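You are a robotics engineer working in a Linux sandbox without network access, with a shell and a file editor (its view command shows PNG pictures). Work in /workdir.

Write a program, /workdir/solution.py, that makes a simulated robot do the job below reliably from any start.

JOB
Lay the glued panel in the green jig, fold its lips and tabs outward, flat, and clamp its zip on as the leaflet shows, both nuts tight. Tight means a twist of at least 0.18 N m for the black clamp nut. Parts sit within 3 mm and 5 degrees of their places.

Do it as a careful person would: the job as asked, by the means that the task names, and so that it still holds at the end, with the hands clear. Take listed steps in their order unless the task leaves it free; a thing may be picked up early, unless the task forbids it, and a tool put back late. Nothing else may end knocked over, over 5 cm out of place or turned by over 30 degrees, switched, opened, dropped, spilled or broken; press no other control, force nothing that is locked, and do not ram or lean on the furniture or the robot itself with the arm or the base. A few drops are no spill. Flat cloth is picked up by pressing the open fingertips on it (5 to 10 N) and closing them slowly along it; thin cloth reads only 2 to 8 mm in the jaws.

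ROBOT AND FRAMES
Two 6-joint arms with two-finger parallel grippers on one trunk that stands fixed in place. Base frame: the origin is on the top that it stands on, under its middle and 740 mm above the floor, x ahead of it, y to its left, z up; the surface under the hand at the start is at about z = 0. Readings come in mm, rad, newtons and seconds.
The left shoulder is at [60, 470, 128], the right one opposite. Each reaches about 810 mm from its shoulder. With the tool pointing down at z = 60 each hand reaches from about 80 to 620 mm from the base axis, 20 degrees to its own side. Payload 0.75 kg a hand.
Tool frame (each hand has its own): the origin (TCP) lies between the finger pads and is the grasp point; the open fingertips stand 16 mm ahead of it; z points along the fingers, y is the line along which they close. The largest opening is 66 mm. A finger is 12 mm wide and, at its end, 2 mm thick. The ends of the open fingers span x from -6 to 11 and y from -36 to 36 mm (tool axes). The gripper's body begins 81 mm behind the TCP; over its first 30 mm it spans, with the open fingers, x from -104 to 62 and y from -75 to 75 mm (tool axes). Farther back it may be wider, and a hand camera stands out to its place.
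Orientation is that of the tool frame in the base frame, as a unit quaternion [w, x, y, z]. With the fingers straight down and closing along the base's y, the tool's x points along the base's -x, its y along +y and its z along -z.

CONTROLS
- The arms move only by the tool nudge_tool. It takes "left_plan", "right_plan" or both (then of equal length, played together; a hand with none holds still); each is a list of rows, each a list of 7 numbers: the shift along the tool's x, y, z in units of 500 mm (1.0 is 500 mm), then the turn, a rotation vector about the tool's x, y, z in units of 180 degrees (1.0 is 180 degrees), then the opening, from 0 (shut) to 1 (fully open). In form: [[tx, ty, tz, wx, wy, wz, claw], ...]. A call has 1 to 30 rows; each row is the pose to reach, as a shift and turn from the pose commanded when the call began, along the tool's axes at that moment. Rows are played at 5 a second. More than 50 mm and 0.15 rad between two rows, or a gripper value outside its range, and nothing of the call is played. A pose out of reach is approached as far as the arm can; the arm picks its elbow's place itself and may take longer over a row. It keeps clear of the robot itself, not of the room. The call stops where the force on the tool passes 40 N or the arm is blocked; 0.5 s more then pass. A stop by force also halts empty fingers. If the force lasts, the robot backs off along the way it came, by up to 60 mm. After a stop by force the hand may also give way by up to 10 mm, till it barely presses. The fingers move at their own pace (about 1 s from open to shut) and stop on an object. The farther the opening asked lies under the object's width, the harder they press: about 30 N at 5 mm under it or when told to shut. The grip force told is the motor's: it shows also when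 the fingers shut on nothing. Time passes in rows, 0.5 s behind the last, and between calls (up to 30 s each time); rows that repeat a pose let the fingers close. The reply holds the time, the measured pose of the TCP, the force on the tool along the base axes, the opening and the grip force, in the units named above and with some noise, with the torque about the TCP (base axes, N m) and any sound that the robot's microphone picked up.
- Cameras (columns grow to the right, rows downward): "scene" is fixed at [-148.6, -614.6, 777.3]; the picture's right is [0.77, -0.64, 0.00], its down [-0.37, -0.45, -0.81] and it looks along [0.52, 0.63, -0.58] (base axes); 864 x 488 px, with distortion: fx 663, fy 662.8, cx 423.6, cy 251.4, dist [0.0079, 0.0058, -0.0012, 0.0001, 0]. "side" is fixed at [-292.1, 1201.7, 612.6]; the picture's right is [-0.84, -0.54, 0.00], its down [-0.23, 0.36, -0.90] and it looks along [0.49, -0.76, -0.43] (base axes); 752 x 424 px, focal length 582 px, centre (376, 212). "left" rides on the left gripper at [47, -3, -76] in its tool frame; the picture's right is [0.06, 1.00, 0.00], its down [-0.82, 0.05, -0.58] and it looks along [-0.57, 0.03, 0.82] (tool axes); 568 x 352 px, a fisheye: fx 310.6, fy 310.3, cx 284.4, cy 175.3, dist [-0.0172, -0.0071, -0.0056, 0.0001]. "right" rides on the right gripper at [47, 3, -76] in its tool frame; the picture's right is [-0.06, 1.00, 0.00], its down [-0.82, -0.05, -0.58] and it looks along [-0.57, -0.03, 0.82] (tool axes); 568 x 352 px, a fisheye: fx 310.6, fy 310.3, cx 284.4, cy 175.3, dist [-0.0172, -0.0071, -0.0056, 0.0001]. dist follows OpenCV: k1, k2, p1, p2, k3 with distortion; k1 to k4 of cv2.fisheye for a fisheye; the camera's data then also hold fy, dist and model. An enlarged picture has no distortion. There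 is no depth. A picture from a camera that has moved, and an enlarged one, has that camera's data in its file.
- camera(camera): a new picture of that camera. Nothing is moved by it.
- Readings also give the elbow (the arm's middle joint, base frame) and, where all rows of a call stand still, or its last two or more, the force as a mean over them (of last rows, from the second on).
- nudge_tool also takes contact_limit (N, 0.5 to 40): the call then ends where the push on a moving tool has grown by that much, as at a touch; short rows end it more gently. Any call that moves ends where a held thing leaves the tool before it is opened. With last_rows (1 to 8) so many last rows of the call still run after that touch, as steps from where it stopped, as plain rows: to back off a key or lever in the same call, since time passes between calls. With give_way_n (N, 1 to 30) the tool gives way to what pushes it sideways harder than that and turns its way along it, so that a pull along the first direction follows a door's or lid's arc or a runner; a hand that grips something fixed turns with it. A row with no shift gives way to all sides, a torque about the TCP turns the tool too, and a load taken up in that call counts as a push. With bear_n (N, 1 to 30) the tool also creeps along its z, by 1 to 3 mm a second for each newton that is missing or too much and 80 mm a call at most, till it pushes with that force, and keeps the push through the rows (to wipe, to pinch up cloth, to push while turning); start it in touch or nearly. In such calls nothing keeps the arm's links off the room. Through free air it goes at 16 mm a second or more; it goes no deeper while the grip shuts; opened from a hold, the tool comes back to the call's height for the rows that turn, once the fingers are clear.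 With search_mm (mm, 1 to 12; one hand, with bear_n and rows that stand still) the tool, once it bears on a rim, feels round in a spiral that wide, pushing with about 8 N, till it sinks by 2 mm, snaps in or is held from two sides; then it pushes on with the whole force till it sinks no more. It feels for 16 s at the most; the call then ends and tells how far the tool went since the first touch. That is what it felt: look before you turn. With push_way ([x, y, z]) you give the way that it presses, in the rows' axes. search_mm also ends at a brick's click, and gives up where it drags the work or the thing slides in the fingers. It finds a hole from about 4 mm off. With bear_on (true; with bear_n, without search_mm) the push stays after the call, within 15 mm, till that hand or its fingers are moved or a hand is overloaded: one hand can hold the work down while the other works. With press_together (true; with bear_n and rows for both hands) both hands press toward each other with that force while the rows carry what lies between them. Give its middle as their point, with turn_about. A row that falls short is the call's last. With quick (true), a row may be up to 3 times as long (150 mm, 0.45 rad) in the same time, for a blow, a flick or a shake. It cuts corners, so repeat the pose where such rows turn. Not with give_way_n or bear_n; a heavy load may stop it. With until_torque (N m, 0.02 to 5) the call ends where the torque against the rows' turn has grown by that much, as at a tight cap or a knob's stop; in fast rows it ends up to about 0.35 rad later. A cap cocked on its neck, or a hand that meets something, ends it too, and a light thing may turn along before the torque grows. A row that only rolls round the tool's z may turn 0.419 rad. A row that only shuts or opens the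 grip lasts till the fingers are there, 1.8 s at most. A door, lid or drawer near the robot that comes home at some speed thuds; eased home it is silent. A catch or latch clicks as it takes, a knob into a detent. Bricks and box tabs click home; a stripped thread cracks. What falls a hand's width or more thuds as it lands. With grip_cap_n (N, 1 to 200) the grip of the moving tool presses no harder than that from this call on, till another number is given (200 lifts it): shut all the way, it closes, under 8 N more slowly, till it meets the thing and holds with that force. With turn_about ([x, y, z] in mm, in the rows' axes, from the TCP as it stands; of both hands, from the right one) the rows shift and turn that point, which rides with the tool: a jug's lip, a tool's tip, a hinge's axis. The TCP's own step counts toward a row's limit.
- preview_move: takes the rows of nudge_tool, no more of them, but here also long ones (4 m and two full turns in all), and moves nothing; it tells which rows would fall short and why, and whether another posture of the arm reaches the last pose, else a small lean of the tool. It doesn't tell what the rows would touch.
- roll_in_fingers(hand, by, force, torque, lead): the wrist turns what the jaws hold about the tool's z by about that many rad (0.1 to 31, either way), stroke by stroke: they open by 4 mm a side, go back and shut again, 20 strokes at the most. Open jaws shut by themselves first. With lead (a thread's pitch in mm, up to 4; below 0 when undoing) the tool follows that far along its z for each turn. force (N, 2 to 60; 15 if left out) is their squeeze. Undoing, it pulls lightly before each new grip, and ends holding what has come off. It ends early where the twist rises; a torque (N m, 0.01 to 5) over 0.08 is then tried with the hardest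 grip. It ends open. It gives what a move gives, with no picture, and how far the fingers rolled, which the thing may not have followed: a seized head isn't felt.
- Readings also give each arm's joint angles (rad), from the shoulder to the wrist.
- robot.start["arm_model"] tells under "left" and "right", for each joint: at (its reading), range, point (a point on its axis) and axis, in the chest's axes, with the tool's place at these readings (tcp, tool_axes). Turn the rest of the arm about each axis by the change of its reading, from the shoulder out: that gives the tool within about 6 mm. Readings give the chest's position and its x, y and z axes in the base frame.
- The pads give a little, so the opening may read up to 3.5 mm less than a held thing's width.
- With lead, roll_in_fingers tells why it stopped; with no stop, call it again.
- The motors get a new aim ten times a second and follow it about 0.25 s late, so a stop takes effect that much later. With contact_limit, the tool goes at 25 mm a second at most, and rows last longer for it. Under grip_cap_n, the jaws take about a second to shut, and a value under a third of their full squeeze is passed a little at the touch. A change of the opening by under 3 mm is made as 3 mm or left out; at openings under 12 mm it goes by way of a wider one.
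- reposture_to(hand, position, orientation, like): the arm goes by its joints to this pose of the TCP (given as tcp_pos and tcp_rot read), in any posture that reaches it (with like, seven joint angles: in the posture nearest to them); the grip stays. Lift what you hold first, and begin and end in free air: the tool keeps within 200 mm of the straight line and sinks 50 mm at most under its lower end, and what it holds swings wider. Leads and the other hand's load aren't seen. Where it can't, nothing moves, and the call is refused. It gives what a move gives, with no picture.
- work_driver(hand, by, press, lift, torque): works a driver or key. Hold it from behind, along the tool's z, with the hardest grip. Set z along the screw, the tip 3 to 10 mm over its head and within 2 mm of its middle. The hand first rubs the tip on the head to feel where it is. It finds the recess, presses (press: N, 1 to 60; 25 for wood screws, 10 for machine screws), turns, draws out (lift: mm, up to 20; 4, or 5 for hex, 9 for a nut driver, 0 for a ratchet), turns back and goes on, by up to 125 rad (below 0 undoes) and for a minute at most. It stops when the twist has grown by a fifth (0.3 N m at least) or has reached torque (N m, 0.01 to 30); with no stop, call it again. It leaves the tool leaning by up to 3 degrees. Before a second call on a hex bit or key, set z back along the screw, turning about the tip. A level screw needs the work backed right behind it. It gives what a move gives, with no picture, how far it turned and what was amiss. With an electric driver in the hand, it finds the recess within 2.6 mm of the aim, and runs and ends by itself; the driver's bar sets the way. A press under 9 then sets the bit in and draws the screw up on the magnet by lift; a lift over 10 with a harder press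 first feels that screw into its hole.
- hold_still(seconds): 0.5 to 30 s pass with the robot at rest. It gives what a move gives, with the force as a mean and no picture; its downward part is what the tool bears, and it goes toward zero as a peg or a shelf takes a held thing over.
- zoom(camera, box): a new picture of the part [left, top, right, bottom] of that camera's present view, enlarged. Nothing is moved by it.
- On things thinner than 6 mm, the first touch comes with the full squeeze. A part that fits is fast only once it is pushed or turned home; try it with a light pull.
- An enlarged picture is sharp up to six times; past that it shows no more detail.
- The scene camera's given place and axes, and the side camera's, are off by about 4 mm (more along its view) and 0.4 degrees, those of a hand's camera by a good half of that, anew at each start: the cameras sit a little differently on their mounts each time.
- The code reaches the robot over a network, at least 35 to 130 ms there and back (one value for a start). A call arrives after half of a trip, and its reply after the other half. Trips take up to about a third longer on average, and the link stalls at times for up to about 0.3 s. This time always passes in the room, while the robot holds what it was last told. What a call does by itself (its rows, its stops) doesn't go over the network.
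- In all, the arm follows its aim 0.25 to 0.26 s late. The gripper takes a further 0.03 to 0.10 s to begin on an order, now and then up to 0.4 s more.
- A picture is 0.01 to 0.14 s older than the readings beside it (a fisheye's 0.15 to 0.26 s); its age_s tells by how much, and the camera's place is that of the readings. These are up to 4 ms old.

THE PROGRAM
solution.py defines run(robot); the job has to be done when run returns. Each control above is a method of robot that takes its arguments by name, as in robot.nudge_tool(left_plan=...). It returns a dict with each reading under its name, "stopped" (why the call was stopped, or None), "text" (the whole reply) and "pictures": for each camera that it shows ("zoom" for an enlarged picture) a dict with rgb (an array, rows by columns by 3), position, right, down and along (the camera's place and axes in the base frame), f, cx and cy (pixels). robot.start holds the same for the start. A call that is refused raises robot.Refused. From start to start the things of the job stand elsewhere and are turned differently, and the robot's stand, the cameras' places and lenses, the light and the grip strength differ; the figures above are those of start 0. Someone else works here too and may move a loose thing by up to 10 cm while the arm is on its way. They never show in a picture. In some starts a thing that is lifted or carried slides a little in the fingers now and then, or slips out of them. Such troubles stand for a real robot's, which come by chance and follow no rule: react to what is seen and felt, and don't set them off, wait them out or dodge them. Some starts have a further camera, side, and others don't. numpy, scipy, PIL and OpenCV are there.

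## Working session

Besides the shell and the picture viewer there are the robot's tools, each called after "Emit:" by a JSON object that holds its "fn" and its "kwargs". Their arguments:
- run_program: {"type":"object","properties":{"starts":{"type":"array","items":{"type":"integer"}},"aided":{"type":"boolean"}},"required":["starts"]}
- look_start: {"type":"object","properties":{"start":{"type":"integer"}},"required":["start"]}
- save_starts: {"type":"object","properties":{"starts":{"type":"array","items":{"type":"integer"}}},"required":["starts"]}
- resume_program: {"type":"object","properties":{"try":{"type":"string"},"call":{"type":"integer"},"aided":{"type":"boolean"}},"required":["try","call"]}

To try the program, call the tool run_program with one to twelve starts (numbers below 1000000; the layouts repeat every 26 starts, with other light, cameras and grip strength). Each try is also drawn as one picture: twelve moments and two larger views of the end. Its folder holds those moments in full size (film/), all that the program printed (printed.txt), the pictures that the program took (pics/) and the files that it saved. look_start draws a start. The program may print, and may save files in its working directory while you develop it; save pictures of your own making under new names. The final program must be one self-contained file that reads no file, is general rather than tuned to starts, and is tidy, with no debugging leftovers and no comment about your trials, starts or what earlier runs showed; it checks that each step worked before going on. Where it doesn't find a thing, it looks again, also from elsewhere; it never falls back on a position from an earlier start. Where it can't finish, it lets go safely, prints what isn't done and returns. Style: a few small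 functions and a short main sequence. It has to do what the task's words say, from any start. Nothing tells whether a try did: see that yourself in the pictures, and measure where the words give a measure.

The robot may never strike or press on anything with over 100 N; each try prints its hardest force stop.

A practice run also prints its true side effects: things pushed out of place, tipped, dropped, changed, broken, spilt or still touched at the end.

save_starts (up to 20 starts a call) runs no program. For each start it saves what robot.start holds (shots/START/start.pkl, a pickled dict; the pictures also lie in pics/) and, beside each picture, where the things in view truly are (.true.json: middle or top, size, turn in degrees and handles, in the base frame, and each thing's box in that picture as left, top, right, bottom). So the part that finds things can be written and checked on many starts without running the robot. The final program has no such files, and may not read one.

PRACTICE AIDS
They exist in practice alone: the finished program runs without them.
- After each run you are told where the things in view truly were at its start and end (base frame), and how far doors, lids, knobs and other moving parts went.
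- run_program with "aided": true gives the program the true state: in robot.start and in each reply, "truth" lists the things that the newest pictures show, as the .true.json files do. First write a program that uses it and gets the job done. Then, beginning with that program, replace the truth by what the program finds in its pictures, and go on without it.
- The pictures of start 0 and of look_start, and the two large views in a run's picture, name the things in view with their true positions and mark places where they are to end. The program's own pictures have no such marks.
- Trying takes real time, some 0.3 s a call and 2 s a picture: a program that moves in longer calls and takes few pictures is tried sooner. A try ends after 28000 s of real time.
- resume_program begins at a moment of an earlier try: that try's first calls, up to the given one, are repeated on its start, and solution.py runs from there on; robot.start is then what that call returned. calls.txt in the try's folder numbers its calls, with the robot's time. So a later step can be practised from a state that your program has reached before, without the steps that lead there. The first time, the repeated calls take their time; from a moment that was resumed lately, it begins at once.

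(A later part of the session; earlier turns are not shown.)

```bash
cd /workdir && cat src/c_vision.py
```

```text
# ---------------------------------------------------------------- pictures

class Picture:
    """One picture with its lens.  Camera axes: x right, y down, z along the view."""

    def __init__(self, data):
        self.lens = {k: v for k, v in data.items() if k != 'rgb'}
        self.told = pose(np.c_[data['right'], data['down'], data['along']], data['position'])
        self.rgb = cv2.GaussianBlur(np.asarray(data['rgb'], np.float32), (0, 0), .6)
        self.size = np.array(self.rgb.shape[1::-1])
        self.tones, self.maps = None, {}

    def project(self, points):
        lens, (x, y, z) = self.lens, np.moveaxis(points, -1, 0)
        k, r = lens.get('dist', np.zeros(5)), np.maximum(np.hypot(x, y), 1e-9)
        if lens.get('model') == 'fisheye':
            t = np.minimum(np.arctan2(r, z), 1.4)
            s = t * (1 + k[0] * t ** 2 + k[1] * t ** 4 + k[2] * t ** 6 + k[3] * t ** 8) / r
            a, b = x * s, y * s
        else:
            a, b = x / np.maximum(z, .2 * r), y / np.maximum(z, .2 * r)
            r2 = np.minimum(a * a + b * b, 1)
            s = 1 + k[0] * r2 + k[1] * r2 ** 2 + k[4] * r2 ** 3
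            a, b = (a * s + 2 * k[2] * a * b + k[3] * (r2 + 2 * a * a),
                    b * s + 2 * k[3] * a * b + k[2] * (r2 + 2 * b * b))
        return np.stack([lens['cx'] + lens['f'] * a, lens['cy'] + lens.get('fy', lens['f']) * b], -1)

    def rays(self, pixels):
        """Approximate directions of view."""
        a, b = np.moveaxis((pixels - (self.lens['cx'], self.lens['cy'])) / self.lens['f'], -1, 0)
        if self.lens.get('model') != 'fisheye':
            return np.stack([a, b, np.ones_like(a)], -1)
        r, k = np.maximum(np.hypot(a, b), 1e-9), self.lens['dist']
        t = r / (1 + k[0] * r ** 2 + k[1] * r ** 4 + k[2] * r ** 6)
        return np.stack([a * np.sin(t) / r, b * np.sin(t) / r, np.cos(t)], -1)

    @staticmethod
    def sample(image, pixels):
        pixels = pixels.astype(np.float32)
        return cv2.remap(image, pixels[..., 0], pixels[..., 1], cv2.INTER_LINEAR)

    def table_colour(self):
        """The commonest bright colour on the table's plane."""
        grid = np.mgrid[100:560:8, -350:520:8, 0:1].reshape(3, -1).T
        pixels = self.project(apply(inv(self.told), grid))
        colours = self.sample(self.rgb, pixels[None, ((pixels > 1) & (pixels < self.size - 2)).all(1)])[0] + 1
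        colours = colours[colours.mean(1) > .7 * np.percentile(colours.mean(1), 85)]
        hues = np.log(colours[:, [0, 2]] / colours[:, [1]])
        near = norm(hues[:, None] - hues[None, ::3], axis=2) < .03
        return np.median(colours[::3][near[near.sum(1).argmax()]], 0)

    def balance(self, table):
        scaled = (self.rgb + 6) / (table + 6).astype(np.float32)
        red, green, blue = np.moveaxis(np.log(scaled), -1, 0)
        self.tones = (np.log(scaled.mean(2)), red - green, blue - green)

    def colour(self, name):
        if name not in self.maps:
            self.maps[name] = COLOURS[name](*self.tones).astype(np.float32)
        return self.maps[name]

    def clear_of(self, solids, margin=1.5):
        """1 where none of the solids (pose in camera axes, hull planes) is in view."""
        grid = np.stack(np.meshgrid(np.arange(1.5, self.size[0], 4), np.arange(1.5, self.size[1], 4)), -1)
        rays, clear = self.rays(grid), np.ones(grid.shape[:2], np.float32)
        for T, planes in solids:
            rate = rays @ (T[:3, :3] @ planes[:, :3].T)
            reach = -(planes[:, :3] @ inv(T)[:3, 3] + planes[:, 3] - margin) / np.where(rate == 0, 1e-9, rate)
            clear[np.where(rate < 0, reach, 0).max(-1) < np.where(rate >= 0, reach, np.inf).min(-1)] = 0
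        return cv2.resize(cv2.erode(clear, None), tuple(self.size), interpolation=cv2.INTER_NEAREST)

    def find_edges(self, outline, pixels, normals, reach, clear):
        """Along each normal, the strongest edge with the outline's colour on its inner side only."""
        steps = np.arange(-np.ceil(reach.max()) - 3, np.ceil(reach.max()) + 3.1, .5)
        lines = pixels[:, None] + steps[:, None] * normals[:, None]
        along = (normals[:, ::-1] * (1, -1))[:, None]

        def profile(image):
            return sum(self.sample(image, lines + k * along) for k in (-1, 0, 1)) / 3

        rgb, free = profile(self.rgb), profile(clear) > .99
        colours = np.array([profile(self.colour(name)) for name in outline.colour.split()])
        slope = norm(rgb[:, 7:-5] - rgb[:, 5:-7], axis=2)
        contrast = (colours[..., 1:-11] - colours[..., 11:-1]).max(0)
        if outline.colour in SHADES:
            light = profile(self.tones[0]) * SHADES[outline.colour]
            contrast = np.maximum(contrast, colours[0, :, 1:-11] * ramp(light[:, 3:-9] - light[:, 9:-3], .08, .22))
        score = slope * np.clip(contrast - .3, 0, .5) * 2 * free[:, :-12] * free[:, 12:]
        if outline.beyond:
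            score *= profile(self.colour(outline.beyond))[:, 11:-1]
        steps = steps[6:-6]
        score *= (slope >= np.roll(slope, 1, 1)) & (slope >= np.roll(slope, -1, 1)) & (abs(steps) <= reach[:, None])
        score *= np.exp(-.5 * (steps / reach[:, None]) ** 2)
        i, j = np.arange(len(score)), score[:, 1:-1].argmax(1) + 1
        before, peak, after = slope[i, j - 1], slope[i, j], slope[i, j + 1]
        offsets = steps[j] + np.clip(.25 * (before - after) / (before - 2 * peak + after - 1e-6), -.25, .25)
        middle = len(steps) // 2
        return offsets, score[i, j] > 2.5, free[:, middle] & free[:, middle + 12]


# ---------------------------------------------------------------- what the robot believes

class Belief:
    """Joint covariance of the small errors of everything that is estimated; each part owns a block of it.

    The first entry is the swell: by how many pixels blur moves a thing's edges outward in the picture at hand."""

    def __init__(self):
        self.parts, self.cov = [], np.zeros((1, 1))

    def add(self, part, spread):
        start = len(self.cov)
        self.cov = np.pad(self.cov, (0, len(spread)))
        part.block = np.arange(start, len(self.cov))
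        self.parts.append(part)
        self.loosen(part.block, spread)

    def loosen(self, block, spread, keep=0.0):
        """Keep only a share of what is known about a block."""
        self.cov[block, :] *= keep
        self.cov[:, block] *= keep
        self.cov[block, block] += (1 - keep ** 2) * np.square(spread)

    def correct(self, step):
        for part in self.parts:
            part.correct(step[part.block])

    def gain(self, rates, noise):
        return self.cov @ rates.T @ inv(rates @ self.cov @ rates.T + np.diag(np.square(noise)))

    def observe(self, indices, values, noise):
        """Learn that some of the errors have these values, unless that is most unlikely."""
        if values @ np.linalg.solve(self.cov[np.ix_(indices, indices)] + np.diag(np.square(noise)), values) > 20:
            return False
        gain = self.gain(np.eye(len(self.cov))[indices], noise)
        self.cov = self.cov - gain @ self.cov[indices]
        self.correct(gain @ values)
        return True


class Thing:
    """A thing's pose: in the base frame, or in the tool frame of the hand that holds it."""

    def __init__(self, belief, model):
        self.belief, self.model, self.name = belief, model, model.name
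        self.local, self.holder, self.known = np.eye(4), None, False
        belief.add(self, np.zeros(6))

    @property
    def pose(self):
        return self.holder.tool() @ self.local if self.holder else self.local

    @property
    def solid(self):
        return self.pose, self.model.hull

    def put(self, local, spread, holder=None):
        """Spread: mm along its x, y, z, then degrees about them."""
        self.local, self.holder, self.known = local, holder, True
        self.belief.loosen(self.block, np.r_[spread[:3], rad(spread[3:])])

    def correct(self, step):
        self.local = self.local @ from_step(step)

    def reverse(self):
        """It lies the other way round."""
        self.local, signs = self.local @ turn('z', 180), np.ones(len(self.belief.cov))
        signs[self.block] = (-1, -1, 1, -1, -1, 1)
        self.belief.cov = self.belief.cov * np.outer(signs, signs)

    def doubt(self, spread):
        """It may have moved by about so much."""
        self.belief.cov[self.block, self.block] += np.square(np.r_[spread[:3], rad(spread[3:])])

    def rests_at(self, z):
        """Whether it seems to lie flat at this height; if so, take it that it does."""
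        step = to_step(inv(self.local) @ level(self.local, z))[2:5]
        return self.belief.observe(self.block[2:5], step, [.2, rad(.1), rad(.2)])


class Camera:
    """A fixed camera; its mounting error is estimated."""

    def __init__(self, robot, belief, name):
        self.robot, self.belief, self.name = robot, belief, name
        self.mount, self.table = np.eye(4), Picture(robot.start['pictures'][name]).table_colour()
        belief.add(self, self.first_spread())

    def first_spread(self):
        return np.r_[4, 4, 7, rad([.4, .4, .4])]

    def correct(self, step):
        self.mount = self.mount @ from_step(step)

    def take(self):
        picture = Picture(self.robot.camera(camera=self.name)['pictures'][self.name])
        picture.balance(self.table)
        return picture

    def eye(self, picture):
        return picture.told @ self.mount

    def blockers(self):
        return []

    def sensitivity(self, picture, thing):
        """How the errors move a thing in the camera's axes."""
        rates = np.zeros((6, len(self.belief.cov)))
        rates[:, self.block[:6]] = -np.eye(6)
        rates[:, thing.block] = adjoint(inv(self.eye(picture)) @ thing.pose)
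        return rates


def clear_view(camera, picture, solids):
    eye = inv(camera.eye(picture))
    return picture.clear_of([(eye @ T, planes) for T, planes in solids])


def match_edges(camera, picture, thing, clear, cov, widest):
    """For the thing's edge points: rates, offsets from the model (px), and whether found, in view, on an end."""
    T, rates = inv(camera.eye(picture)) @ thing.pose, camera.sensitivity(picture, thing)
    matches = []
    for outline in thing.model.outlines:
        points = apply(T, outline.seen_from(inv(T)[:3, 3]))
        pixels = picture.project(points)
        slopes = np.stack([picture.project(points + .1 * e) - pixels for e in np.eye(3)], -1) / .1
        ways = np.einsum('nij,nj->ni', slopes, outline.ways @ T[:3, :3].T)
        normals = ways[:, ::-1] * (-1, 1) / (norm(ways, axis=1, keepdims=True) + 1e-9)
        inside = ((pixels > -widest) & (pixels < picture.size + widest)).all(1) & (points[:, 2] > 10)
        if inside.any():
            pull = np.einsum('ni,nij->nj', normals, slopes)[inside]
            rows = np.c_[pull, np.cross(points[inside], pull)] @ rates
            rows[:, 0] = 1
            reach = np.clip(3 * np.sqrt(abs(((rows @ cov) * rows).sum(1))) + .4 * widest, 2.5, widest)
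            edges = picture.find_edges(outline, pixels[inside], normals[inside], reach, clear)
            matches.append((rows, *edges, outline.ends[inside]))
    if not matches:
        return np.zeros((0, len(cov))), np.zeros(0), *np.zeros((3, 0), bool)
    return [np.concatenate(column) for column in zip(*matches)]


def fit(camera, picture, thing, covers=(), first_step=None, least=.45, widest=30):
    """Update the belief so that the thing's model lies on the picture's edges, which fingers and covers may hide.

    Returns the share of its edges that were found; if it doesn't fit, that is 0 and the belief stays."""
    belief = camera.belief
    belief.loosen([0], [.3])
    total = np.zeros(len(belief.cov)) if first_step is None else first_step.copy()
    belief.correct(total)
    clear = clear_view(camera, picture, list(covers) + camera.blockers() * (thing.model is not FINGERTIPS))
    for reach in [r for r in (30, 22, 16, 11, 8, 6, 4, 3, 2.5, 2.5) if r <= widest]:
        rows, offsets, found, shown, ends = match_edges(camera, picture, thing, clear, belief.cov, reach)
        offsets, step = offsets - total[0], np.zeros(len(total))
        for scale in (reach / 2, reach / 4, reach / 5):
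            weights = found / (1 + ((offsets - rows @ step) / scale) ** 2) / max(reach / 3, 1) ** 2
            system = np.eye(len(total)) + belief.cov @ (rows.T * weights) @ rows
            step = np.linalg.solve(system, belief.cov @ (rows.T * weights) @ (offsets + rows @ total)) - total
        belief.correct(step)
        total += step
    surprise = total @ np.linalg.solve(belief.cov + 1e-10 * np.eye(len(total)), total)
    hits = found & (abs(offsets - rows @ step) < 1)
    camera.report = f'{surprise:.1f} {hits.sum()}/{shown.sum()} e{hits[ends].sum()}/{shown[ends].sum()} s{total[0]:.2f}'  #DEV
    shares = [hits[group].sum() / shown[group].sum() for group in (ends, ~ends) if shown[group].sum() > 3]
    too_few = hits.sum() < 8 or hits[ends].sum() < .3 * shown[ends].sum() - 1.5
    if surprise > 60 or too_few or sum(shares) <= least * len(shares):
        belief.correct(-total)
        return 0.0
    cov = np.linalg.solve(system, belief.cov)
    belief.cov = (cov + cov.T) / 2
    return sum(shares) / len(shares)


def candidates(camera, picture, model, z, centre, radius, yaws, count):
    """Poses at height z, within a radius of a centre, at which the picture shows the model's colour and outline."""
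    cell = 1.0 if model is NUT else 2.5
    half = int((abs(model.corners).max() * 1.3 + 14) / cell)
    span = np.arange(-int(radius / cell) - half, int(radius / cell) + half + 1) * cell
    xs, ys = np.meshgrid(centre[0] + span, centre[1] + span)
    eye = inv(camera.eye(picture))
    pixels = picture.project(apply(eye, np.stack([xs, ys, np.full_like(xs, z + model.height * .6)], -1)))
    clear = picture.sample(clear_view(camera, picture, camera.blockers()), pixels)
    votes = (2 * picture.sample(picture.colour(model.colour), pixels) - 1) * clear
    best, best_yaw = np.full(xs.shape, -9.0), np.zeros(xs.shape)
    for yaw in yaws:
        body = np.zeros((2 * half + 1,) * 2, np.uint8)
        for outline, value in ((model.corners, 1), (model.hole, 0)):
            if outline is not None:
                corners = (apply(turn('z', yaw), lifted(outline, 0))[:, :2] / cell + half) * 16
                cv2.fillPoly(body, [corners.astype(np.int32)], value, shift=4)
        grown = cv2.dilate(body, cv2.getStructuringElement(cv2.MORPH_ELLIPSE, (2 * int(12 / cell) + 1,) * 2)) - body
        score = cv2.filter2D(votes, -1, body / body.sum() - grown / grown.sum(), borderType=cv2.BORDER_CONSTANT) / 2
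        best_yaw[score > best] = yaw
        best = np.maximum(best, score)
    best[np.hypot(xs - centre[0], ys - centre[1]) > radius] = -9
    poses = []
    while len(poses) < count and best.max() > .25:
        k = np.unravel_index(best.argmax(), best.shape)
        poses.append(shift(xs[k], ys[k], z) @ turn('z', best_yaw[k]))
        camera.scores = ([] if len(poses) == 1 else camera.scores) + [round(float(best[k]), 2)]  #DEV
        best[np.hypot(xs - xs[k], ys - ys[k]) < 26] = -9
    return poses


def step_to_see(camera, picture, thing, seen):
    """The likeliest correction of the belief that makes the thing appear at the pose where it is seen."""
    rates = (adjoint(inv(thing.pose) @ camera.eye(picture)) @ camera.sensitivity(picture, thing))[[0, 1, 5]]
    return camera.belief.gain(rates, [1, 1, rad(1)]) @ to_step(inv(thing.pose) @ seen)[[0, 1, 5]]


def look_up(camera, picture, image, points):
    """The image's values at a grid of points (base frame); not a number where they are hidden."""
    pixels = picture.project(apply(inv(camera.eye(picture)), points))
    values = picture.sample(image, pixels)
    values[picture.sample(clear_view(camera, picture, camera.blockers()), pixels) < .99] = np.nan
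    return values
```

```bash
cd /workdir && cat src/d_arm.py; cat tl.sh tb.sh; ./tb.sh 078 | cut -c1-220
```

```text
# ---------------------------------------------------------------- arms

DOWN = turn('y', 180)
JOINTS = [0, 1, 3, 4, 5, 6]                           # the readings' third joint doesn't exist on these arms
LOOSE = rad([.05, .08, .1, .1, .15, .1])              # part of the joints' error that changes with the posture
MAX_OPENING = 66.0
WRIST, ARM_LENGTH = 200.0, 606.0                      # from the wrist to the TCP, and from the shoulder to the wrist
SAFE_HEIGHT = 85.0                                    # fingertips at this height pass over all but the leaflet
LEAFLET_FOOT, LEAFLET_SLOPE = 180.0, .7               # it stands behind the jig, at this x or more, and leans back


class Arm(Camera):
    """An arm with its hand camera.  Poses are those of the true tool, with the joints' offsets taken into account."""

    def __init__(self, robot, belief, name, jig):
        super().__init__(robot, belief, name)
        self.jig, model = jig, robot.start['arm_model'][name]
        self.axes = np.array(model['axis'])[JOINTS]
        self.axes /= norm(self.axes, axis=1, keepdims=True)
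        self.pivots = np.array(model['point'])[JOINTS] + robot.start['chest position']
        self.home = np.array(model['at'])[JOINTS]
        self.home_tool = pose(np.array(model['tool_axes']).T, np.add(model['tcp'], robot.start['chest position']))
        self.limits = np.array(model['range'])[JOINTS]
        self.offsets, self.loose = np.zeros(6), np.zeros(6)
        self.bias = np.zeros(6)
        self.opening = MAX_OPENING
        self.read(robot.start)
        self.command, self.pictured = self.joints, self.joints
        self.on_tool = inv(self.forward(self.joints)[0]) @ Picture(robot.start['pictures'][name]).told
        self.tips = Thing(belief, FINGERTIPS)

    def first_spread(self):
        return np.r_[2, 2, 3, rad([.25] * 3), rad([1.5, 1.2, 1.2, 2.5, 2, 2.5]), LOOSE]

    def correct(self, step):
        super().correct(step[:6])
        self.offsets, self.loose = self.offsets + step[6:12], self.loose + step[12:]

    def forward(self, joints):
        """The tool's pose and each joint's twist in the base frame."""
        T, twists = np.eye(4), []
        for axis, pivot, angle in zip(self.axes, self.pivots, joints - self.home):
            way = T[:3, :3] @ axis
            twists.append(np.r_[np.cross(apply(T, pivot), way), way])
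            T = T @ shift(*pivot) @ from_step(np.r_[0, 0, 0, axis * angle]) @ shift(*-pivot)
        return T @ self.home_tool, np.array(twists).T

    def inverse(self, target, joints):
        for _ in range(40):
            T, twists = self.forward(joints)
            step = np.linalg.solve(adjoint(inv(T)) @ twists, to_step(inv(T) @ target))
            joints = joints + step * min(1, .3 / (abs(step).max() + 1e-12))
            if abs(step).max() < 1e-4:
                return joints
        return None

    def read(self, reply):
        """The joint angles are told coarsely; the tool's pose refines them."""
        w, x, y, z = reply[self.name + '_tcp_rot']
        told = pose(Rotation.from_quat([x, y, z, w]).as_matrix(), reply[self.name + '_tcp_pos'])
        joints = np.array(reply[self.name + '_joint angles'])[JOINTS]
        T, twists = self.forward(joints)
        weights = np.r_[[rad(.5)] * 3, [1] * 3]
        rows = weights[:, None] * (adjoint(inv(T)) @ twists)
        self.joints = joints + np.linalg.solve(rows.T @ rows + np.eye(6), rows.T @ (weights * to_step(inv(T) @ told)))
        self.width = reply[self.name + '_gripper_width']
        self.force = np.array(reply[self.name + '_contact_force'])  #DEV
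        self.twist = reply[self.name + '_wrist_torque'][2]
        self.reply = reply

    def error(self):
        return self.offsets + self.loose

    def tool(self):
        return self.forward(self.joints + self.error())[0]

    def take(self):
        keep = np.exp(-norm(self.joints - self.pictured) / .3 - .05)
        self.belief.loosen(self.block[12:], LOOSE, keep)
        self.loose, self.pictured = self.loose * keep, self.joints
        picture = super().take()
        if not self.tips.known and self.width > MAX_OPENING - .3:
            self.tips.put(np.eye(4), [.4, .15, .2, .2, .4, .2], self)
            self.tips.known = fit(self, picture, self.tips, least=.7) > 0
            note('tips', self.name, self.report, self.tips.known, st(self.mount), st(self.tips.local))  #DEV
        return picture

    def eye(self, picture):
        return self.tool() @ self.on_tool @ self.mount

    def blockers(self):
        return [(self.tool() @ np.diag([1, s, 1, 1]) @ shift(y=self.width / 2), FINGER) for s in (1, -1)]

    def sensitivity(self, picture, thing):
        rates = super().sensitivity(picture, thing)
        if thing.holder is not self:
            twists = adjoint(inv(self.eye(picture))) @ self.forward(self.joints + self.error())[1]
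            rates[:, self.block[6:]] = -np.c_[twists, twists]
        return rates

    def route(self, targets, pace):
        """Joint readings along straight lines through the targets, one for each row."""
        joints = self.joints + self.error()
        T, path = self.forward(joints)[0], []
        for target in targets:
            step = to_step(inv(T) @ target)
            count = int(np.ceil(max(norm(step[:3]) / pace, norm(step[3:]) / min(.11, pace / 100), 1e-6)))
            for k in range(1, count + 1):
                joints = self.inverse(between(T, target, k / count), joints)
                if joints is None or not self.allows(joints - self.error()):
                    raise OutOfReach(f"the {self.name} hand can't reach its place")
                path.append(joints - self.error())
            T = target
        return path

    def allows(self, joints, margin=.03):
        return (joints > self.limits[:, 0] + margin).all() and (joints < self.limits[:, 1] - margin).all()

    def azimuth(self, T):
        x, y, _ = apply(T, (0, 0, -WRIST)) - self.pivots[1]
        return np.degrees(np.arctan2(y, x))

    def reaches(self, T, bend=16.0):
        """Whether the tool gets to this pose in the usual posture, with the elbow bent by at least so many degrees."""
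        if norm(apply(T, (0, 0, -WRIST)) - self.pivots[1]) > ARM_LENGTH * np.cos(rad(bend) / 2):
            return False
        joints = self.inverse(T, np.array([rad(self.azimuth(T)) * self.axes[0, 2], .2, 1.7, 0, 1.25, 0]))
        return joints is not None and joints[4] > .3 and self.allows(joints - self.error(), .12)

    def raised(self, T):
        """The pose lifted to the safe height, and drawn toward the shoulder as far as the arm needs it."""
        behind = (inv(self.jig.pose) @ T)[0, 3] - LEAFLET_FOOT if self.jig.known else -np.inf
        height = np.clip(90 + behind / LEAFLET_SLOPE, SAFE_HEIGHT, 185)
        T = shift(z=max(0, height - apply(T, (0, 0, TIP_Z))[2])) @ T
        out = apply(T, (0, 0, -WRIST)) - self.pivots[1]
        spare = np.sqrt(max((ARM_LENGTH - 6) ** 2 - out[2] ** 2, 1)) - norm(out[:2])
        return shift(*out[:2] / norm(out[:2]) * min(spare, 0)) @ T

    def way(self, start, target):
        """Poses that lead up, across and down, turning the way round that the wrist allows."""
        ends = [self.raised(start), self.raised(target)]
        first, last = [self.azimuth(T) + wrap(yaw_of(T @ DOWN) - self.azimuth(T)) for T in ends]
        unturned = turn('z', first - last) @ ends[1]
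        count, way = int(abs(last - first) / 18) + 1, []
        for part in np.linspace(0, 1, count + 1):
            T = turn('z', part * (last - first)) @ between(ends[0], unturned, part)
            T[:3, 3] = ends[0][:3, 3] + part * (ends[1][:3, 3] - ends[0][:3, 3])
            way.append(self.raised(T))
        return way + [target]

    def connects(self, start, target, bend):
        """Whether the tool reaches both poses and all the way between them."""
        if not (self.reaches(start, bend) and self.reaches(target, bend)):
            return False
        return all(self.reaches(T, 0) for T in self.way(start, target))

    def travel(self, target, opening=None, pace=40.0):
        self.move(*self.way(self.tool(), target), pace=pace, opening=opening)

    def friction(self, joints):
        """The command that holds these angles without strain, and how far each joint trails it either way."""
        reach = norm((self.forward(joints)[0][:3, 3] - self.pivots[0])[:2])
        sag, play = rad([0, .003 * reach - .6, 0, 0, 0, 0]), rad([.13, .5 + .0012 * reach, .42, .17, .22, .2])
        return joints + self.bias - sag, play

    def play(self, steps, **options):
        """One call through these steps from the commanded pose.  False if it was stopped."""
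        claw = np.clip(self.opening / MAX_OPENING, 0, 1)
        rows = [np.r_[step[:3] / 500, step[3:] / np.pi, claw].tolist() for step in steps]
        self.read(self.robot.nudge_tool(**{self.name + '_plan': rows}, **options))
        if self.reply['stopped']:
            self.command = self.joints
        return not self.reply['stopped']

    def send(self, commands, opening=None, **options):
        """Play rows of joint commands.  False if the call was stopped."""
        self.opening = self.opening if opening is None else opening
        aims = [self.forward(self.command)[0]]
        for command in commands:
            last, T = aims[-1], self.forward(command)[0]
            step = to_step(inv(last) @ T)
            count = int(max(norm(step[:3]) / 48, norm(step[3:]) / .145)) + 1
            aims += [between(last, T, k / count) for k in range(1, count + 1)]
        for k in range(0, len(aims) - 1, 30):
            if not self.play([to_step(inv(aims[k]) @ T) for T in aims[k + 1:k + 31]], **options):
                return False
        self.command = commands[-1]
        return True

    def follow(self, path, opening=None, free=True, **options):
        """Go through joint readings, leading each joint by its friction.  In free air, learn from where it ends."""
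        start, commands = self.joints, []
        lead = self.command - self.friction(start)[0]
        for last, joints in zip([start] + path, path):
            middle, play = self.friction(joints)
            lead = np.clip(lead + (joints - last) * play / rad(.04), -play, play)
            commands.append(middle + lead)
        done = self.send(commands + [commands[-1], commands[-1], middle] * free, opening, **options)
        if done and free:
            self.bias += (joints - self.joints) * (abs(lead) >= play) * (.8 if norm(joints - start) > .1 else .4)
        return done

    def move(self, *targets, pace=40.0, opening=None, free=True):
        if not self.follow(self.route(targets, pace), opening, free):
            raise Failed(f'the {self.name} hand was stopped: {self.reply["stopped"]}')

    def touch(self, target):
        """Go to the target in short steps, or till the hand is held back; then it stops pushing."""
        start = self.tool()
        way, slack = (target - start)[:3, 3], rad(.7) * norm((start[:3, 3] - self.pivots[0])[:2])
        aim = done = 0
        while done < norm(way) - 1:
            aim += min(3.5, norm(way) - done)
            self.follow(self.route([between(start, target, aim / norm(way))], 2), free=False)
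            before, done = done, (self.tool() - start)[:3, 3] @ way / norm(way)
            note('  touch', round(aim, 1), round(done, 1), self.force)  #DEV
            if self.reply['stopped'] or (aim - done > slack and done - before < 1.8):
                break
        self.send([self.friction(self.joints)[0]])

    def settle(self, target, within=.5, levers=(40, 40, 120), tries=6):
        """Bring the fingertips to the target.  Joints stick and jump, so small errors are left to the wrist."""
        weights = np.r_[1, 1, .4, levers]
        for _ in range(tries):
            T, twists = self.forward(self.joints + self.error())
            tip = inv(T @ shift(z=TIP_Z))
            miss, rates = to_step(tip @ target @ shift(z=TIP_Z)), adjoint(tip) @ twists
            if norm(weights * miss) < within:
                break
            used = (abs(np.linalg.solve(rates, miss)) > rad(.2)) | (np.arange(6) > 2)
            step = np.zeros(6)
            step[used] = np.linalg.lstsq(weights[:, None] * rates[:, used], weights * miss, rcond=None)[0]
            step[abs(step) < rad(.05)] = 0
            if not step.any() or not self.follow([self.joints + step]):
                break

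    def roll(self, angle, **options):
        """Turn the wrist alone, clockwise as seen from behind the tool.  False if the call was stopped."""
        count, roll = int(abs(angle) / .4) + 1, np.eye(6)[5] * angle
        done = self.play([roll * k / count for k in range(1, count + 1)], **options)
        if done:
            self.command = self.command - roll
        return done

    def free_wrist(self, opening):
        """Let go of what has stopped a roll; the wrist then shows where its command lies."""
        self.grip(opening, 3)
        self.command = np.r_[self.command[:5], self.joints[5] + self.bias[5]]

    def grip(self, opening, rows=4, **options):
        self.send([self.command] * rows, opening, **options)

    def holds(self, width):
        return self.opening == 0 and abs(self.width - width + 1) < 3.5


#!/bin/bash
# tl.sh run from to [pattern] [width]
awk -F']' -v a=$2 -v b=$3 '{n=substr($1,2)+0; if(n>=a && n<=b) print}' /workdir/runs/$1/log.txt | grep -E "${4:-.}" | grep -v '  touch' | sed -E 's/ +/ /g; s/\[ /[/g; s/\.0([],])/\1/g; s/the commanded pose.*one//; s/the (left|right) hand was stopped: (stopped in)?//' | cut -c1-${5:-170}
#!/bin/bash
# troubles of a run
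for d in /workdir/runs/$1_*; do grep -H -E "trouble|setback|Traceback|Error" $d/log.txt | sed -E 's/.*runs\///; s/\/log.txt//; s/the commanded pose.*one//; s/ +/ /g; s/the (left|right) hand was stopped: stopped in//' | cut -c1-${2:-170}; done
078_start234:[106] trouble the left hand was stopped: TEST DROP 6/30 43.4 TRUE [380.0, -59.0, 13.0] y0.0 t5 [1.0, 25.0]
078_start234:[174] trouble the right hand was stopped: TEST DROP 5/19 47.6 TRUE [348.0, -71.0, 15.0] y-37.0 t0 [14.0, 16.0]
078_start235:[98] trouble the right hand was stopped: TEST DROP 7/30 44.3 TRUE [306.0, -98.0, 3.0] y25.0 t0 [0.0, 5.0]
078_start235:[116] trouble the fingers don't get down to the zip 45.4 TRUE [306.0, -98.0, 3.0] y25.0 t0 [0.0, 5.0]
078_start235:[133] trouble the fingers don't get down to the zip 45.4 TRUE [306.0, -98.0, 3.0] y25.0 t0 [0.0, 5.0]
078_start235:[150] trouble  row 4 (right hand): the held thing left the tool; 2.5 TRUE [304.0, -94.0, 3.0] y23.0 t0 [0.0, 5.0]
078_start235:[168] trouble  row 3 (right hand): the held thing left the tool; 0.0 TRUE [304.0, -94.0, 3.0] y23.0 t0 [0.0, 5.0]
078_start235:[182] trouble  row 4 (right hand): the held thing left the tool; 10.4 TRUE [304.0, -93.0, 3.0] y22.0 t0 [0.0, 5.0]
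078_start235:[198] trouble the fingers don't get down to the zip 45.0 TRUE [304.0, -93.0, 3.0] y22.0 t0 [0.0, 5.0]
078_start235:[214] trouble  row 4 (right hand): the held thing left the tool; 0.0 TRUE [303.0, -92.0, 3.0] y22.0 t0 [0.0, 5.0]
078_start235:[229] trouble  row 4 (right hand): the held thing left the tool; 0.0 TRUE [304.0, -93.0, 3.0] y21.0 t0 [0.0, 5.0]
078_start235:[231] setback the zip can't be brought to its place
078_start235:[249] trouble the fingers don't get down to the zip 45.0 TRUE [304.0, -93.0, 3.0] y21.0 t0 [0.0, 5.0]
078_start235:[266] trouble  row 4 (right hand): the held thing left the tool; 10.8 TRUE [303.0, -92.0, 3.0] y21.0 t0 [0.0, 5.0]
078_start235:[281] trouble  row 3 (right hand): the held thing left the tool; 8.3 TRUE [303.0, -91.0, 3.0] y20.0 t0 [0.0, 5.0]
078_start235:[297] trouble  row 4 (right hand): the held thing left the tool; 1.4 TRUE [303.0, -91.0, 3.0] y20.0 t0 [0.0, 5.0]
078_start235:[312] trouble  row 3 (right hand): the held thing left the tool; 11.9 TRUE [302.0, -90.0, 3.0] y20.0 t0 [0.0, 5.0]
078_start235:[329] trouble the fingers don't get down to the zip 43.9 TRUE [302.0, -90.0, 3.0] y20.0 t0 [0.0, 5.0]
078_start235:[345] trouble the fingers missed the zip 0.0 TRUE [302.0, -90.0, 3.0] y20.0 t0 [0.0, 5.0]
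078_start235:[366] trouble  row 4 (right hand): the held thing left the tool; 7.6 TRUE [302.0, -89.0, 3.0] y19.0 t0 [0.0, 5.0]
078_start235:[382] trouble  row 3 (right hand): the held thing left the tool; 0.0 TRUE [302.0, -89.0, 3.0] y19.0 t0 [0.0, 5.0]
078_start235:[384] setback the zip can't be brought to its place
078_start235:[398] trouble the fingers don't get down to the zip 44.6 TRUE [302.0, -89.0, 3.0] y19.0 t0 [0.0, 5.0]
078_start235:[413] trouble  row 4 (right hand): the held thing left the tool; 7.9 TRUE [302.0, -90.0, 3.0] y19.0 t0 [0.0, 5.0]
078_start235:[433] trouble the fingers missed the zip 14.8 TRUE [301.0, -84.0, 3.0] y17.0 t0 [0.0, 5.0]
078_start235:[448] trouble  row 4 (right hand): the held thing left the tool; 7.6 TRUE [302.0, -88.0, 3.0] y16.0 t0 [0.0, 5.0]
078_start235:[468] trouble  row 4 (right hand): the held thing left the tool; 13.0 TRUE [302.0, -89.0, 3.0] y16.0 t0 [0.0, 5.0]
078_start235:[487] trouble  row 4 (right hand): the held thing left the tool; 12.6 TRUE [303.0, -91.0, 3.0] y15.0 t0 [0.0, 5.0]
078_start235:[504] trouble  row 3 (right hand): the held thing left the tool; 10.1 TRUE [303.0, -91.0, 3.0] y15.0 t0 [0.0, 5.0]
078_start235:[520] trouble  row 3 (right hand): the held thing left the tool; 0.7 TRUE [303.0, -92.0, 3.0] y14.0 t0 [0.0, 5.0]
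078_start235:[537] trouble  row 4 (right hand): the held thing left the tool; 0.7 TRUE [303.0, -93.0, 3.0] y14.0 t0 [0.0, 5.0]
078_start235:[539] setback the zip can't be brought to its place
078_start236:[102] trouble the right hand was stopped: TEST DROP 3/23 43.5 TRUE [301.0, -114.0, 17.0] y-13.0 t0 [14.0, 19.0]
078_start236:[162] trouble the right hand was stopped: TEST DROP 11/23 47.6 TRUE [306.0, -12.0, 30.0] y-65.0 t26 [21.0, 38.0]
078_start236:[182] trouble the frame is no longer where it was 47.6 TRUE [306.0, -12.0, 30.0] y-65.0 t26 [21.0, 38.0]
078_start236:[197] trouble the frame is no longer where it was 47.6 TRUE [306.0, -12.0, 30.0] y-65.0 t26 [21.0, 38.0]
078_start236:[203] trouble the frame is no longer where it was 47.6 TRUE [306.0, -12.0, 30.0] y-65.0 t26 [21.0, 38.0]
078_start236:[209] trouble the frame is no longer where it was 47.6 TRUE [306.0, -12.0, 30.0] y-65.0 t26 [21.0, 38.0]
078_start236:[215] trouble the frame is no longer where it was 48.3 TRUE [306.0, -12.0, 30.0] y-65.0 t26 [21.0, 38.0]
078_start236:[221] trouble the frame is no longer where it was 48.7 TRUE [306.0, -12.0, 30.0] y-65.0 t26 [21.0, 38.0]
078_start236:[227] trouble the frame is no longer where it was 47.7 TRUE [306.0, -12.0, 30.0] y-65.0 t26 [21.0, 38.0]
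078_start236:[233] trouble the frame is no longer where it was 47.7 TRUE [306.0, -12.0, 30.0] y-65.0 t26 [21.0, 38.0]
078_start236:[235] setback the frame can't be brought to its place
078_start236:[243] trouble the frame is no longer where it was 47.7 TRUE [306.0, -12.0, 30.0] y-65.0 t26 [21.0, 38.0]
078_start236:[259] trouble the fingers don't get down to the frame 48.4 TRUE [306.0, -12.0, 30.0] y-65.0 t26 [21.0, 38.0]
078_start236:[265] trouble the frame is no longer where it was 48.0 TRUE [306.0, -12.0, 30.0] y-65.0 t26 [21.0, 38.0]
078_start236:[271] trouble the frame is no longer where it was 48.2 TRUE [306.0, -12.0, 30.0] y-65.0 t26 [21.0, 38.0]
078_start236:[277] trouble the frame is no longer where it was 48.0 TRUE [306.0, -12.0, 30.0] y-65.0 t26 [21.0, 38.0]
078_start236:[283] trouble the frame is no longer where it was 48.1 TRUE [306.0, -12.0, 30.0] y-65.0 t26 [21.0, 38.0]
078_start236:[289] trouble the frame is no longer where it was 48.0 TRUE [306.0, -12.0, 30.0] y-65.0 t26 [21.0, 38.0]
078_start236:[295] trouble the frame is no longer where it was 48.0 TRUE [306.0, -12.0, 30.0] y-65.0 t26 [21.0, 38.0]
078_start236:[301] trouble the frame is no longer where it was 48.0 TRUE [306.0, -12.0, 30.0] y-65.0 t26 [21.0, 38.0]
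078_start236:[303] setback the frame can't be brought to its place
078_start236:[311] trouble the frame is no longer where it was 48.0 TRUE [306.0, -12.0, 30.0] y-65.0 t26 [21.0, 38.0]
078_start236:[317] trouble the frame is no longer where it was 48.0 TRUE [306.0, -12.0, 30.0] y-65.0 t26 [21.0, 38.0]
078_start236:[323] trouble the frame is no longer where it was 48.0 TRUE [306.0, -12.0, 30.0] y-65.0 t26 [21.0, 38.0]
078_start236:[329] trouble the frame is no longer where it was 48.1 TRUE [306.0, -12.0, 30.0] y-65.0 t26 [21.0, 38.0]
078_start236:[335] trouble the frame is no longer where it was 48.0 TRUE [306.0, -12.0, 30.0] y-65.0 t26 [21.0, 38.0]
078_start236:[341] trouble the frame is no longer where it was 48.1 TRUE [306.0, -12.0, 30.0] y-65.0 t26 [21.0, 38.0]
078_start236:[347] trouble the frame is no longer where it was 48.7 TRUE [306.0, -12.0, 30.0] y-65.0 t26 [21.0, 38.0]
078_start236:[353] trouble the frame is no longer where it was 47.7 TRUE [306.0, -12.0, 30.0] y-65.0 t26 [21.0, 38.0]
078_start236:[359] trouble the frame is no longer where it was 47.7 TRUE [306.0, -12.0, 30.0] y-65.0 t26 [21.0, 38.0]
078_start236:[361] setback the frame can't be brought to its place
078_start237:[108] trouble the left hand was stopped: TEST DROP 4/20 44.5 TRUE [232.0, -54.0, 14.0] y-23.0 t53 [0.0, 27.0]
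078_start237:[181] setback the zip was not found
078_start237:[249] setback the zip was not found
078_start237:[252] setback the left hand can't reach its place
078_start237:[255] setback the left hand can't reach its place
078_start237:[258] setback the left hand can't reach its place
078_start237:[261] setback the left hand can't reach its place
078_start239:[103] trouble the right hand was stopped: TEST DROP 5/28 44.6 TRUE [311.0, -102.0, 12.0] y8.0 t14 [0.0, 25.0]
078_start239:[173] trouble the right hand was stopped: TEST DROP 9/30 47.4 TRUE [345.0, -201.0, 14.0] y-22.0 t19 [0.0, 28.0]
078_start239:[188] trouble  row 5 (right hand): the held thing left the tool; 12.7 TRUE [342.0, -181.0, 15.0] y-26.0 t0 [14.0, 16.0]
078_start242:[104] trouble the left hand was stopped: TEST DROP 8/30 44.5 TRUE [397.0, -4.0, 12.0] y10.0 t5 [0.0, 25.0]
078_start242:[166] trouble the left hand was stopped: TEST DROP 12/30 48.5 TRUE [371.0, 0.0, 12.0] y34.0 t9 [0.0, 24.0]
078_start244:[95] trouble the left hand was stopped: TEST DROP 12/23 44.4 TRUE [243.0, 69.0, 32.0] y-65.0 t8 [21.0, 42.0]
078_start244:[112] trouble the fingers missed the zip 5.3 TRUE [243.0, 70.0, 32.0] y-66.0 t6 [21.0, 42.0]
078_start244:[163] trouble the right hand was stopped: TEST DROP 9/23 48.3 TRUE [222.0, 17.0, 21.0] y-45.0 t2 [18.0, 24.0]
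078_start247:[96] trouble the right hand was stopped: TEST DROP 5/23 43.6 TRUE [355.0, -92.0, 3.0] y-11.0 t0 [0.0, 5.0]
078_start247:[110] trouble the fingers don't get down to the zip 44.5 TRUE [355.0, -92.0, 3.0] y-11.0 t0 [0.0, 5.0]
078_start247:[126] trouble  row 3 (right hand): the held thing left the tool; 0.9 TRUE [356.0, -90.0, 3.0] y-12.0 t0 [0.0, 5.0]
078_start247:[148] trouble  row 3 (left hand): the held thing left the tool; 5.8 TRUE [355.0, -91.0, 3.0] y-12.0 t0 [0.0, 5.0]
078_start247:[169] trouble  row 4 (right hand): the held thing left the tool; 12.1 TRUE [355.0, -92.0, 3.0] y-12.0 t0 [0.0, 5.0]
078_start247:[193] trouble  row 3 (left hand): the held thing left the tool; 0.0 TRUE [355.0, -93.0, 3.0] y-12.0 t0 [0.0, 5.0]
078_start247:[211] trouble the fingers don't get down to the zip 43.6 TRUE [355.0, -93.0, 3.0] y-12.0 t0 [0.0, 5.0]
078_start247:[224] trouble the fingers don't get down to the zip 44.6 TRUE [355.0, -93.0, 3.0] y-12.0 t0 [0.0, 5.0]
078_start247:[246] trouble the fingers don't get down to the zip 44.6 TRUE [355.0, -93.0, 3.0] y-12.0 t0 [0.0, 5.0]
078_start247:[248] setback the zip can't be brought to its place
078_start247:[269] trouble the fingers don't get down to the zip 45.0 TRUE [355.0, -93.0, 3.0] y-12.0 t0 [0.0, 5.0]
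078_start247:[285] trouble the fingers missed the zip 14.8 TRUE [357.0, -87.0, 3.0] y-12.0 t0 [0.0, 5.0]
078_start247:[300] trouble the fingers don't get down to the zip 44.8 TRUE [356.0, -91.0, 3.0] y-12.0 t0 [0.0, 5.0]
078_start247:[320] trouble the fingers don't get down to the zip 45.2 TRUE [356.0, -91.0, 3.0] y-12.0 t0 [0.0, 5.0]
078_start247:[340] trouble the fingers missed the zip 5.2 TRUE [355.0, -92.0, 3.0] y-12.0 t0 [0.0, 6.0]
078_start247:[358] trouble the fingers don't get down to the zip 45.2 TRUE [355.0, -93.0, 3.0] y-12.0 t0 [0.0, 5.0]
078_start247:[372] trouble the fingers missed the zip 5.4 TRUE [356.0, -90.0, 3.0] y-13.0 t0 [0.0, 5.0]
078_start247:[389] trouble the fingers don't get down to the zip 45.2 TRUE [355.0, -92.0, 3.0] y-13.0 t0 [0.0, 5.0]
078_start247:[408] trouble  row 4 (left hand): the held thing left the tool; 8.8 TRUE [355.0, -91.0, 3.0] y-13.0 t0 [0.0, 5.0]
078_start247:[410] setback the zip can't be brought to its place
078_start247:[433] trouble  row 4 (right hand): the held thing left the tool; 0.0 TRUE [355.0, -90.0, 3.0] y-13.0 t0 [0.0, 5.0]
078_start247:[448] trouble the fingers don't get down to the zip 45.0 TRUE [355.0, -90.0, 3.0] y-13.0 t0 [0.0, 5.0]
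078_start247:[470] trouble  row 3 (left hand): the held thing left the tool; 13.0 TRUE [356.0, -89.0, 3.0] y-14.0 t0 [0.0, 5.0]
078_start247:[492] trouble the fingers don't get down to the zip 44.8 TRUE [356.0, -89.0, 3.0] y-14.0 t0 [0.0, 5.0]
078_start247:[514] trouble the fingers missed the zip 0.0 TRUE [356.0, -89.0, 3.0] y-14.0 t0 [0.0, 5.0]
078_start247:[535] trouble  row 4 (left hand): the held thing left the tool; 13.3 TRUE [356.0, -87.0, 3.0] y-13.0 t0 [0.0, 5.0]
078_start247:[556] trouble  row 4 (right hand): the held thing left the tool; 0.0 TRUE [356.0, -88.0, 3.0] y-14.0 t0 [0.0, 5.0]
078_start247:[573] trouble the fingers missed the zip 6.1 TRUE [356.0, -90.0, 3.0] y-14.0 t0 [0.0, 5.0]
078_start247:[592] trouble the fingers missed the zip 5.2 TRUE [356.0, -88.0, 3.0] y-14.0 t0 [0.0, 6.0]
078_start247:[594] setback the zip can't be brought to its place
078_start51:[110] trouble the left hand was stopped: TEST DROP 11/25 44.4 TRUE [272.0, 37.0, 29.0] y-36.0 t12 [15.0, 44.0]
078_start51:[170] trouble the right hand was stopped: TEST DROP 7/25 48.3 TRUE [290.0, -32.0, 11.0] y-12.0 t5 [2.0, 21.0]
078_start77:[104] trouble the left hand was stopped: TEST DROP 8/25 44.5 TRUE [292.0, 10.0, 23.0] y-34.0 t0 [20.0, 25.0]
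078_start77:[122] trouble the fingers missed the zip 5.5 TRUE [291.0, 8.0, 23.0] y-33.0 t0 [20.0, 25.0]
078_start77:[137] trouble  row 4 (left hand): the held thing left the tool; 7.4 TRUE [290.0, 6.0, 22.0] y-35.0 t6 [12.0, 33.0]
078_start77:[193] trouble the right hand was stopped: TEST DROP 10/25 12.9 TRUE [303.0, -84.0, 15.0] y10.0 t0 [14.0, 16.0]
```

```bash
cd /workdir && ./tl.sh 078_start237 225 270 '.' 200 | grep -v recognise | head -30; tail -30 runs/078_start237/calls.txt | cut -c1-150; cat dev.py | head -120
```

```text
[249] setback the zip was not found
[252] setback the left hand can't reach its place
[255] setback the left hand can't reach its place
[258] setback the left hand can't reach its place
[261] setback the left hand can't reach its place
[265] FINISH ['lay the zip', 'lay the frame']
236 541.9 s camera
237 542.5 s camera
238 543.2 s camera
239 543.9 s camera
240 544.5 s camera
241 545.2 s camera
242 545.9 s camera
243 546.6 s camera
244 547.0 s camera
245 547.3 s camera
246 547.6 s camera
247 548.0 s camera
248 548.3 s camera
249 548.7 s camera
250 550.6 s nudge_tool
251 552.2 s nudge_tool
252 553.6 s nudge_tool
253 555.3 s nudge_tool
254 556.9 s nudge_tool
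255 558.3 s nudge_tool
256 559.9 s nudge_tool
257 561.5 s nudge_tool
258 562.9 s nudge_tool
259 564.5 s nudge_tool
260 566.2 s nudge_tool
261 567.6 s nudge_tool
262 569.2 s nudge_tool
263 570.8 s nudge_tool
264 572.2 s nudge_tool
265 572.2 s camera


# ---- dev helpers (not in final)
import pickle, json, time, glob
np.set_printoptions(precision=2, suppress=True, linewidth=200)
LOG=open('log.txt','a'); ROBOT=None
def note(*a):
    print(f'[{ROBOT.n}]',*a,file=LOG); LOG.flush()
log=note
def overlay(camera,picture,things,name,sc=2):
    im=cv2.resize(np.clip(picture.rgb[:,:,::-1],0,255).astype(np.uint8),None,fx=sc,fy=sc,interpolation=cv2.INTER_CUBIC)
    for t in things:
        T=inv(camera.eye(picture))@t.pose
        for o in t.model.outlines:
            P=apply(T,o.seen_from(inv(T)[:3,3]))
            for u,v in (picture.project(P[P[:,2]>5])+.5)*sc-.5:
                if abs(u)<5000 and abs(v)<5000: cv2.circle(im,(int(u*16),int(v*16)),16,(255,0,255),-1,cv2.LINE_AA,4)
    if name: cv2.imwrite(name,im)
    return im
def show(camera,picture,things,name): overlay(camera,picture,things,f'{ROBOT.n:03d}_{name}.jpg')
def tpose(t): return shift(t['centre'][0],t['centre'][1],t['foot_top_z'][0])@turn('z',t['yaw']+90)
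def st(T):
    s=to_step(T); return np.r_[s[:3],np.degrees(s[3:])]
TN=dict(panel='glued purse panel',zip='black zip',frame='white stiffener frame',pad='red press pad',bar='press bar',nut='black clamp nut')
def truth(arm,thing):
    ts=[t for t in ROBOT.last.get('truth',[]) if t['name']==TN[thing.name]]
    if not ts: return ''
    t=min(ts,key=lambda t:norm(np.array(t['centre'])-thing.pose[:3,3])); return f"TRUE {t['centre']} y{t['yaw']} t{t.get('tilt')} {t.get('foot_top_z')}"
class Rec:
    """robot proxy: counts calls, keeps the replies"""
    def __init__(s,robot): s.r=robot; s.last=s.first=s.start=robot.start; s.Refused=robot.Refused; s.n=0; s.calls=[]; s.truth={t["name"]:t for t in robot.start.get("truth",[])}
    def __getattr__(s,k):
        f=getattr(s.r,k)
        def g(**kw):
            r=f(**kw); s.n+=1; s.calls.append((k,kw,r)); s.last=r
            for t in r.get('truth',[]): s.truth[t['name']]=t
            return r
        return g
    def dump(s): pickle.dump(dict(start=s.start,calls=s.calls),open('rec.pkl','wb'))
job=run; FIRST,LAST=0,None
def prepare(b): return b
def finish(b,steps):
    b.robot.camera(camera='scene'); note('FINISH', [s[0] for s in steps])
    if steps: import builtins; builtins.print('NOT DONE',steps[0][0])
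def main(robot): job(robot)
def run(robot):
    global ROBOT
    ROBOT=robot=Rec(robot)
    global print
    import builtins,traceback
    print=lambda *a,**k: builtins.print(*a,**k) if 'file' in k else None
    try: main(robot)
    except Exception as e: note(traceback.format_exc()); builtins.print('FAILED',repr(e))
    finally: robot.dump()
def parts(b): return [b.belief]+b.belief.parts
def save(b,tag=''):
    S=[]
    for o in parts(b):
        S.append({k:v for k,v in o.__dict__.items() if isinstance(v,(np.ndarray,float,int,bool,np.floating,np.bool_))})
        S[-1]['_holder']=getattr(getattr(o,'holder',None),'name',None)
    pickle.dump(dict(S=S,start=ROBOT.first,n=ROBOT.n,truth=ROBOT.truth,stack=[parts(b).index(t) for t in b.stack],extra={k:v for k,v in b.__dict__.items() if k=='rests'}),open(f'ck_{ROBOT.n}.pkl','wb')); note('checkpoint',tag)
def resume(robot,run,call):
    D=pickle.load(open(f'/workdir/runs/{run}/ck_{call}.pkl','rb')); now=robot.start; robot.start=robot.first=D['start']; robot.n=D['n']; robot.truth=D['truth']
    b=Bench(robot)
    for o,S in zip(parts(b),D['S']):
        h=S.pop('_holder'); o.__dict__.update(S)
        if isinstance(o,Thing): o.holder=getattr(b,h) if h else None
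    b.stack={parts(b)[k] for k in D['stack']}; b.__dict__.update(D['extra'])
    if 'left_tcp_rot' in now: b.left.read(now); b.right.read(now)
    return b
def snap(robot,cam,name,box=None):
    r=robot.zoom(camera=cam,box=box)['pictures']['zoom'] if box else robot.camera(camera=cam)['pictures'][cam]
    cv2.imwrite(f'{robot.n:03d}_{name}.jpg',np.asarray(r['rgb'])[:,:,::-1])
def zoom_on(robot,cam,P,half,name):
    pic=Picture(robot.start['pictures'][cam]); T=inv(pic.told); u,v=pic.project(apply(T,np.array(P,float))); r=half*pic.lens['f']/apply(T,np.array(P,float))[2]
    W,H=pic.size; snap(robot,cam,name,[int(max(u-r,0)),int(max(v-r*.6,0)),int(min(u+r,W)),int(min(v+r*.6,H))])
def lips(robot): return [t['now'] for k,t in sorted(robot.truth.items()) if 'now' in t]
```

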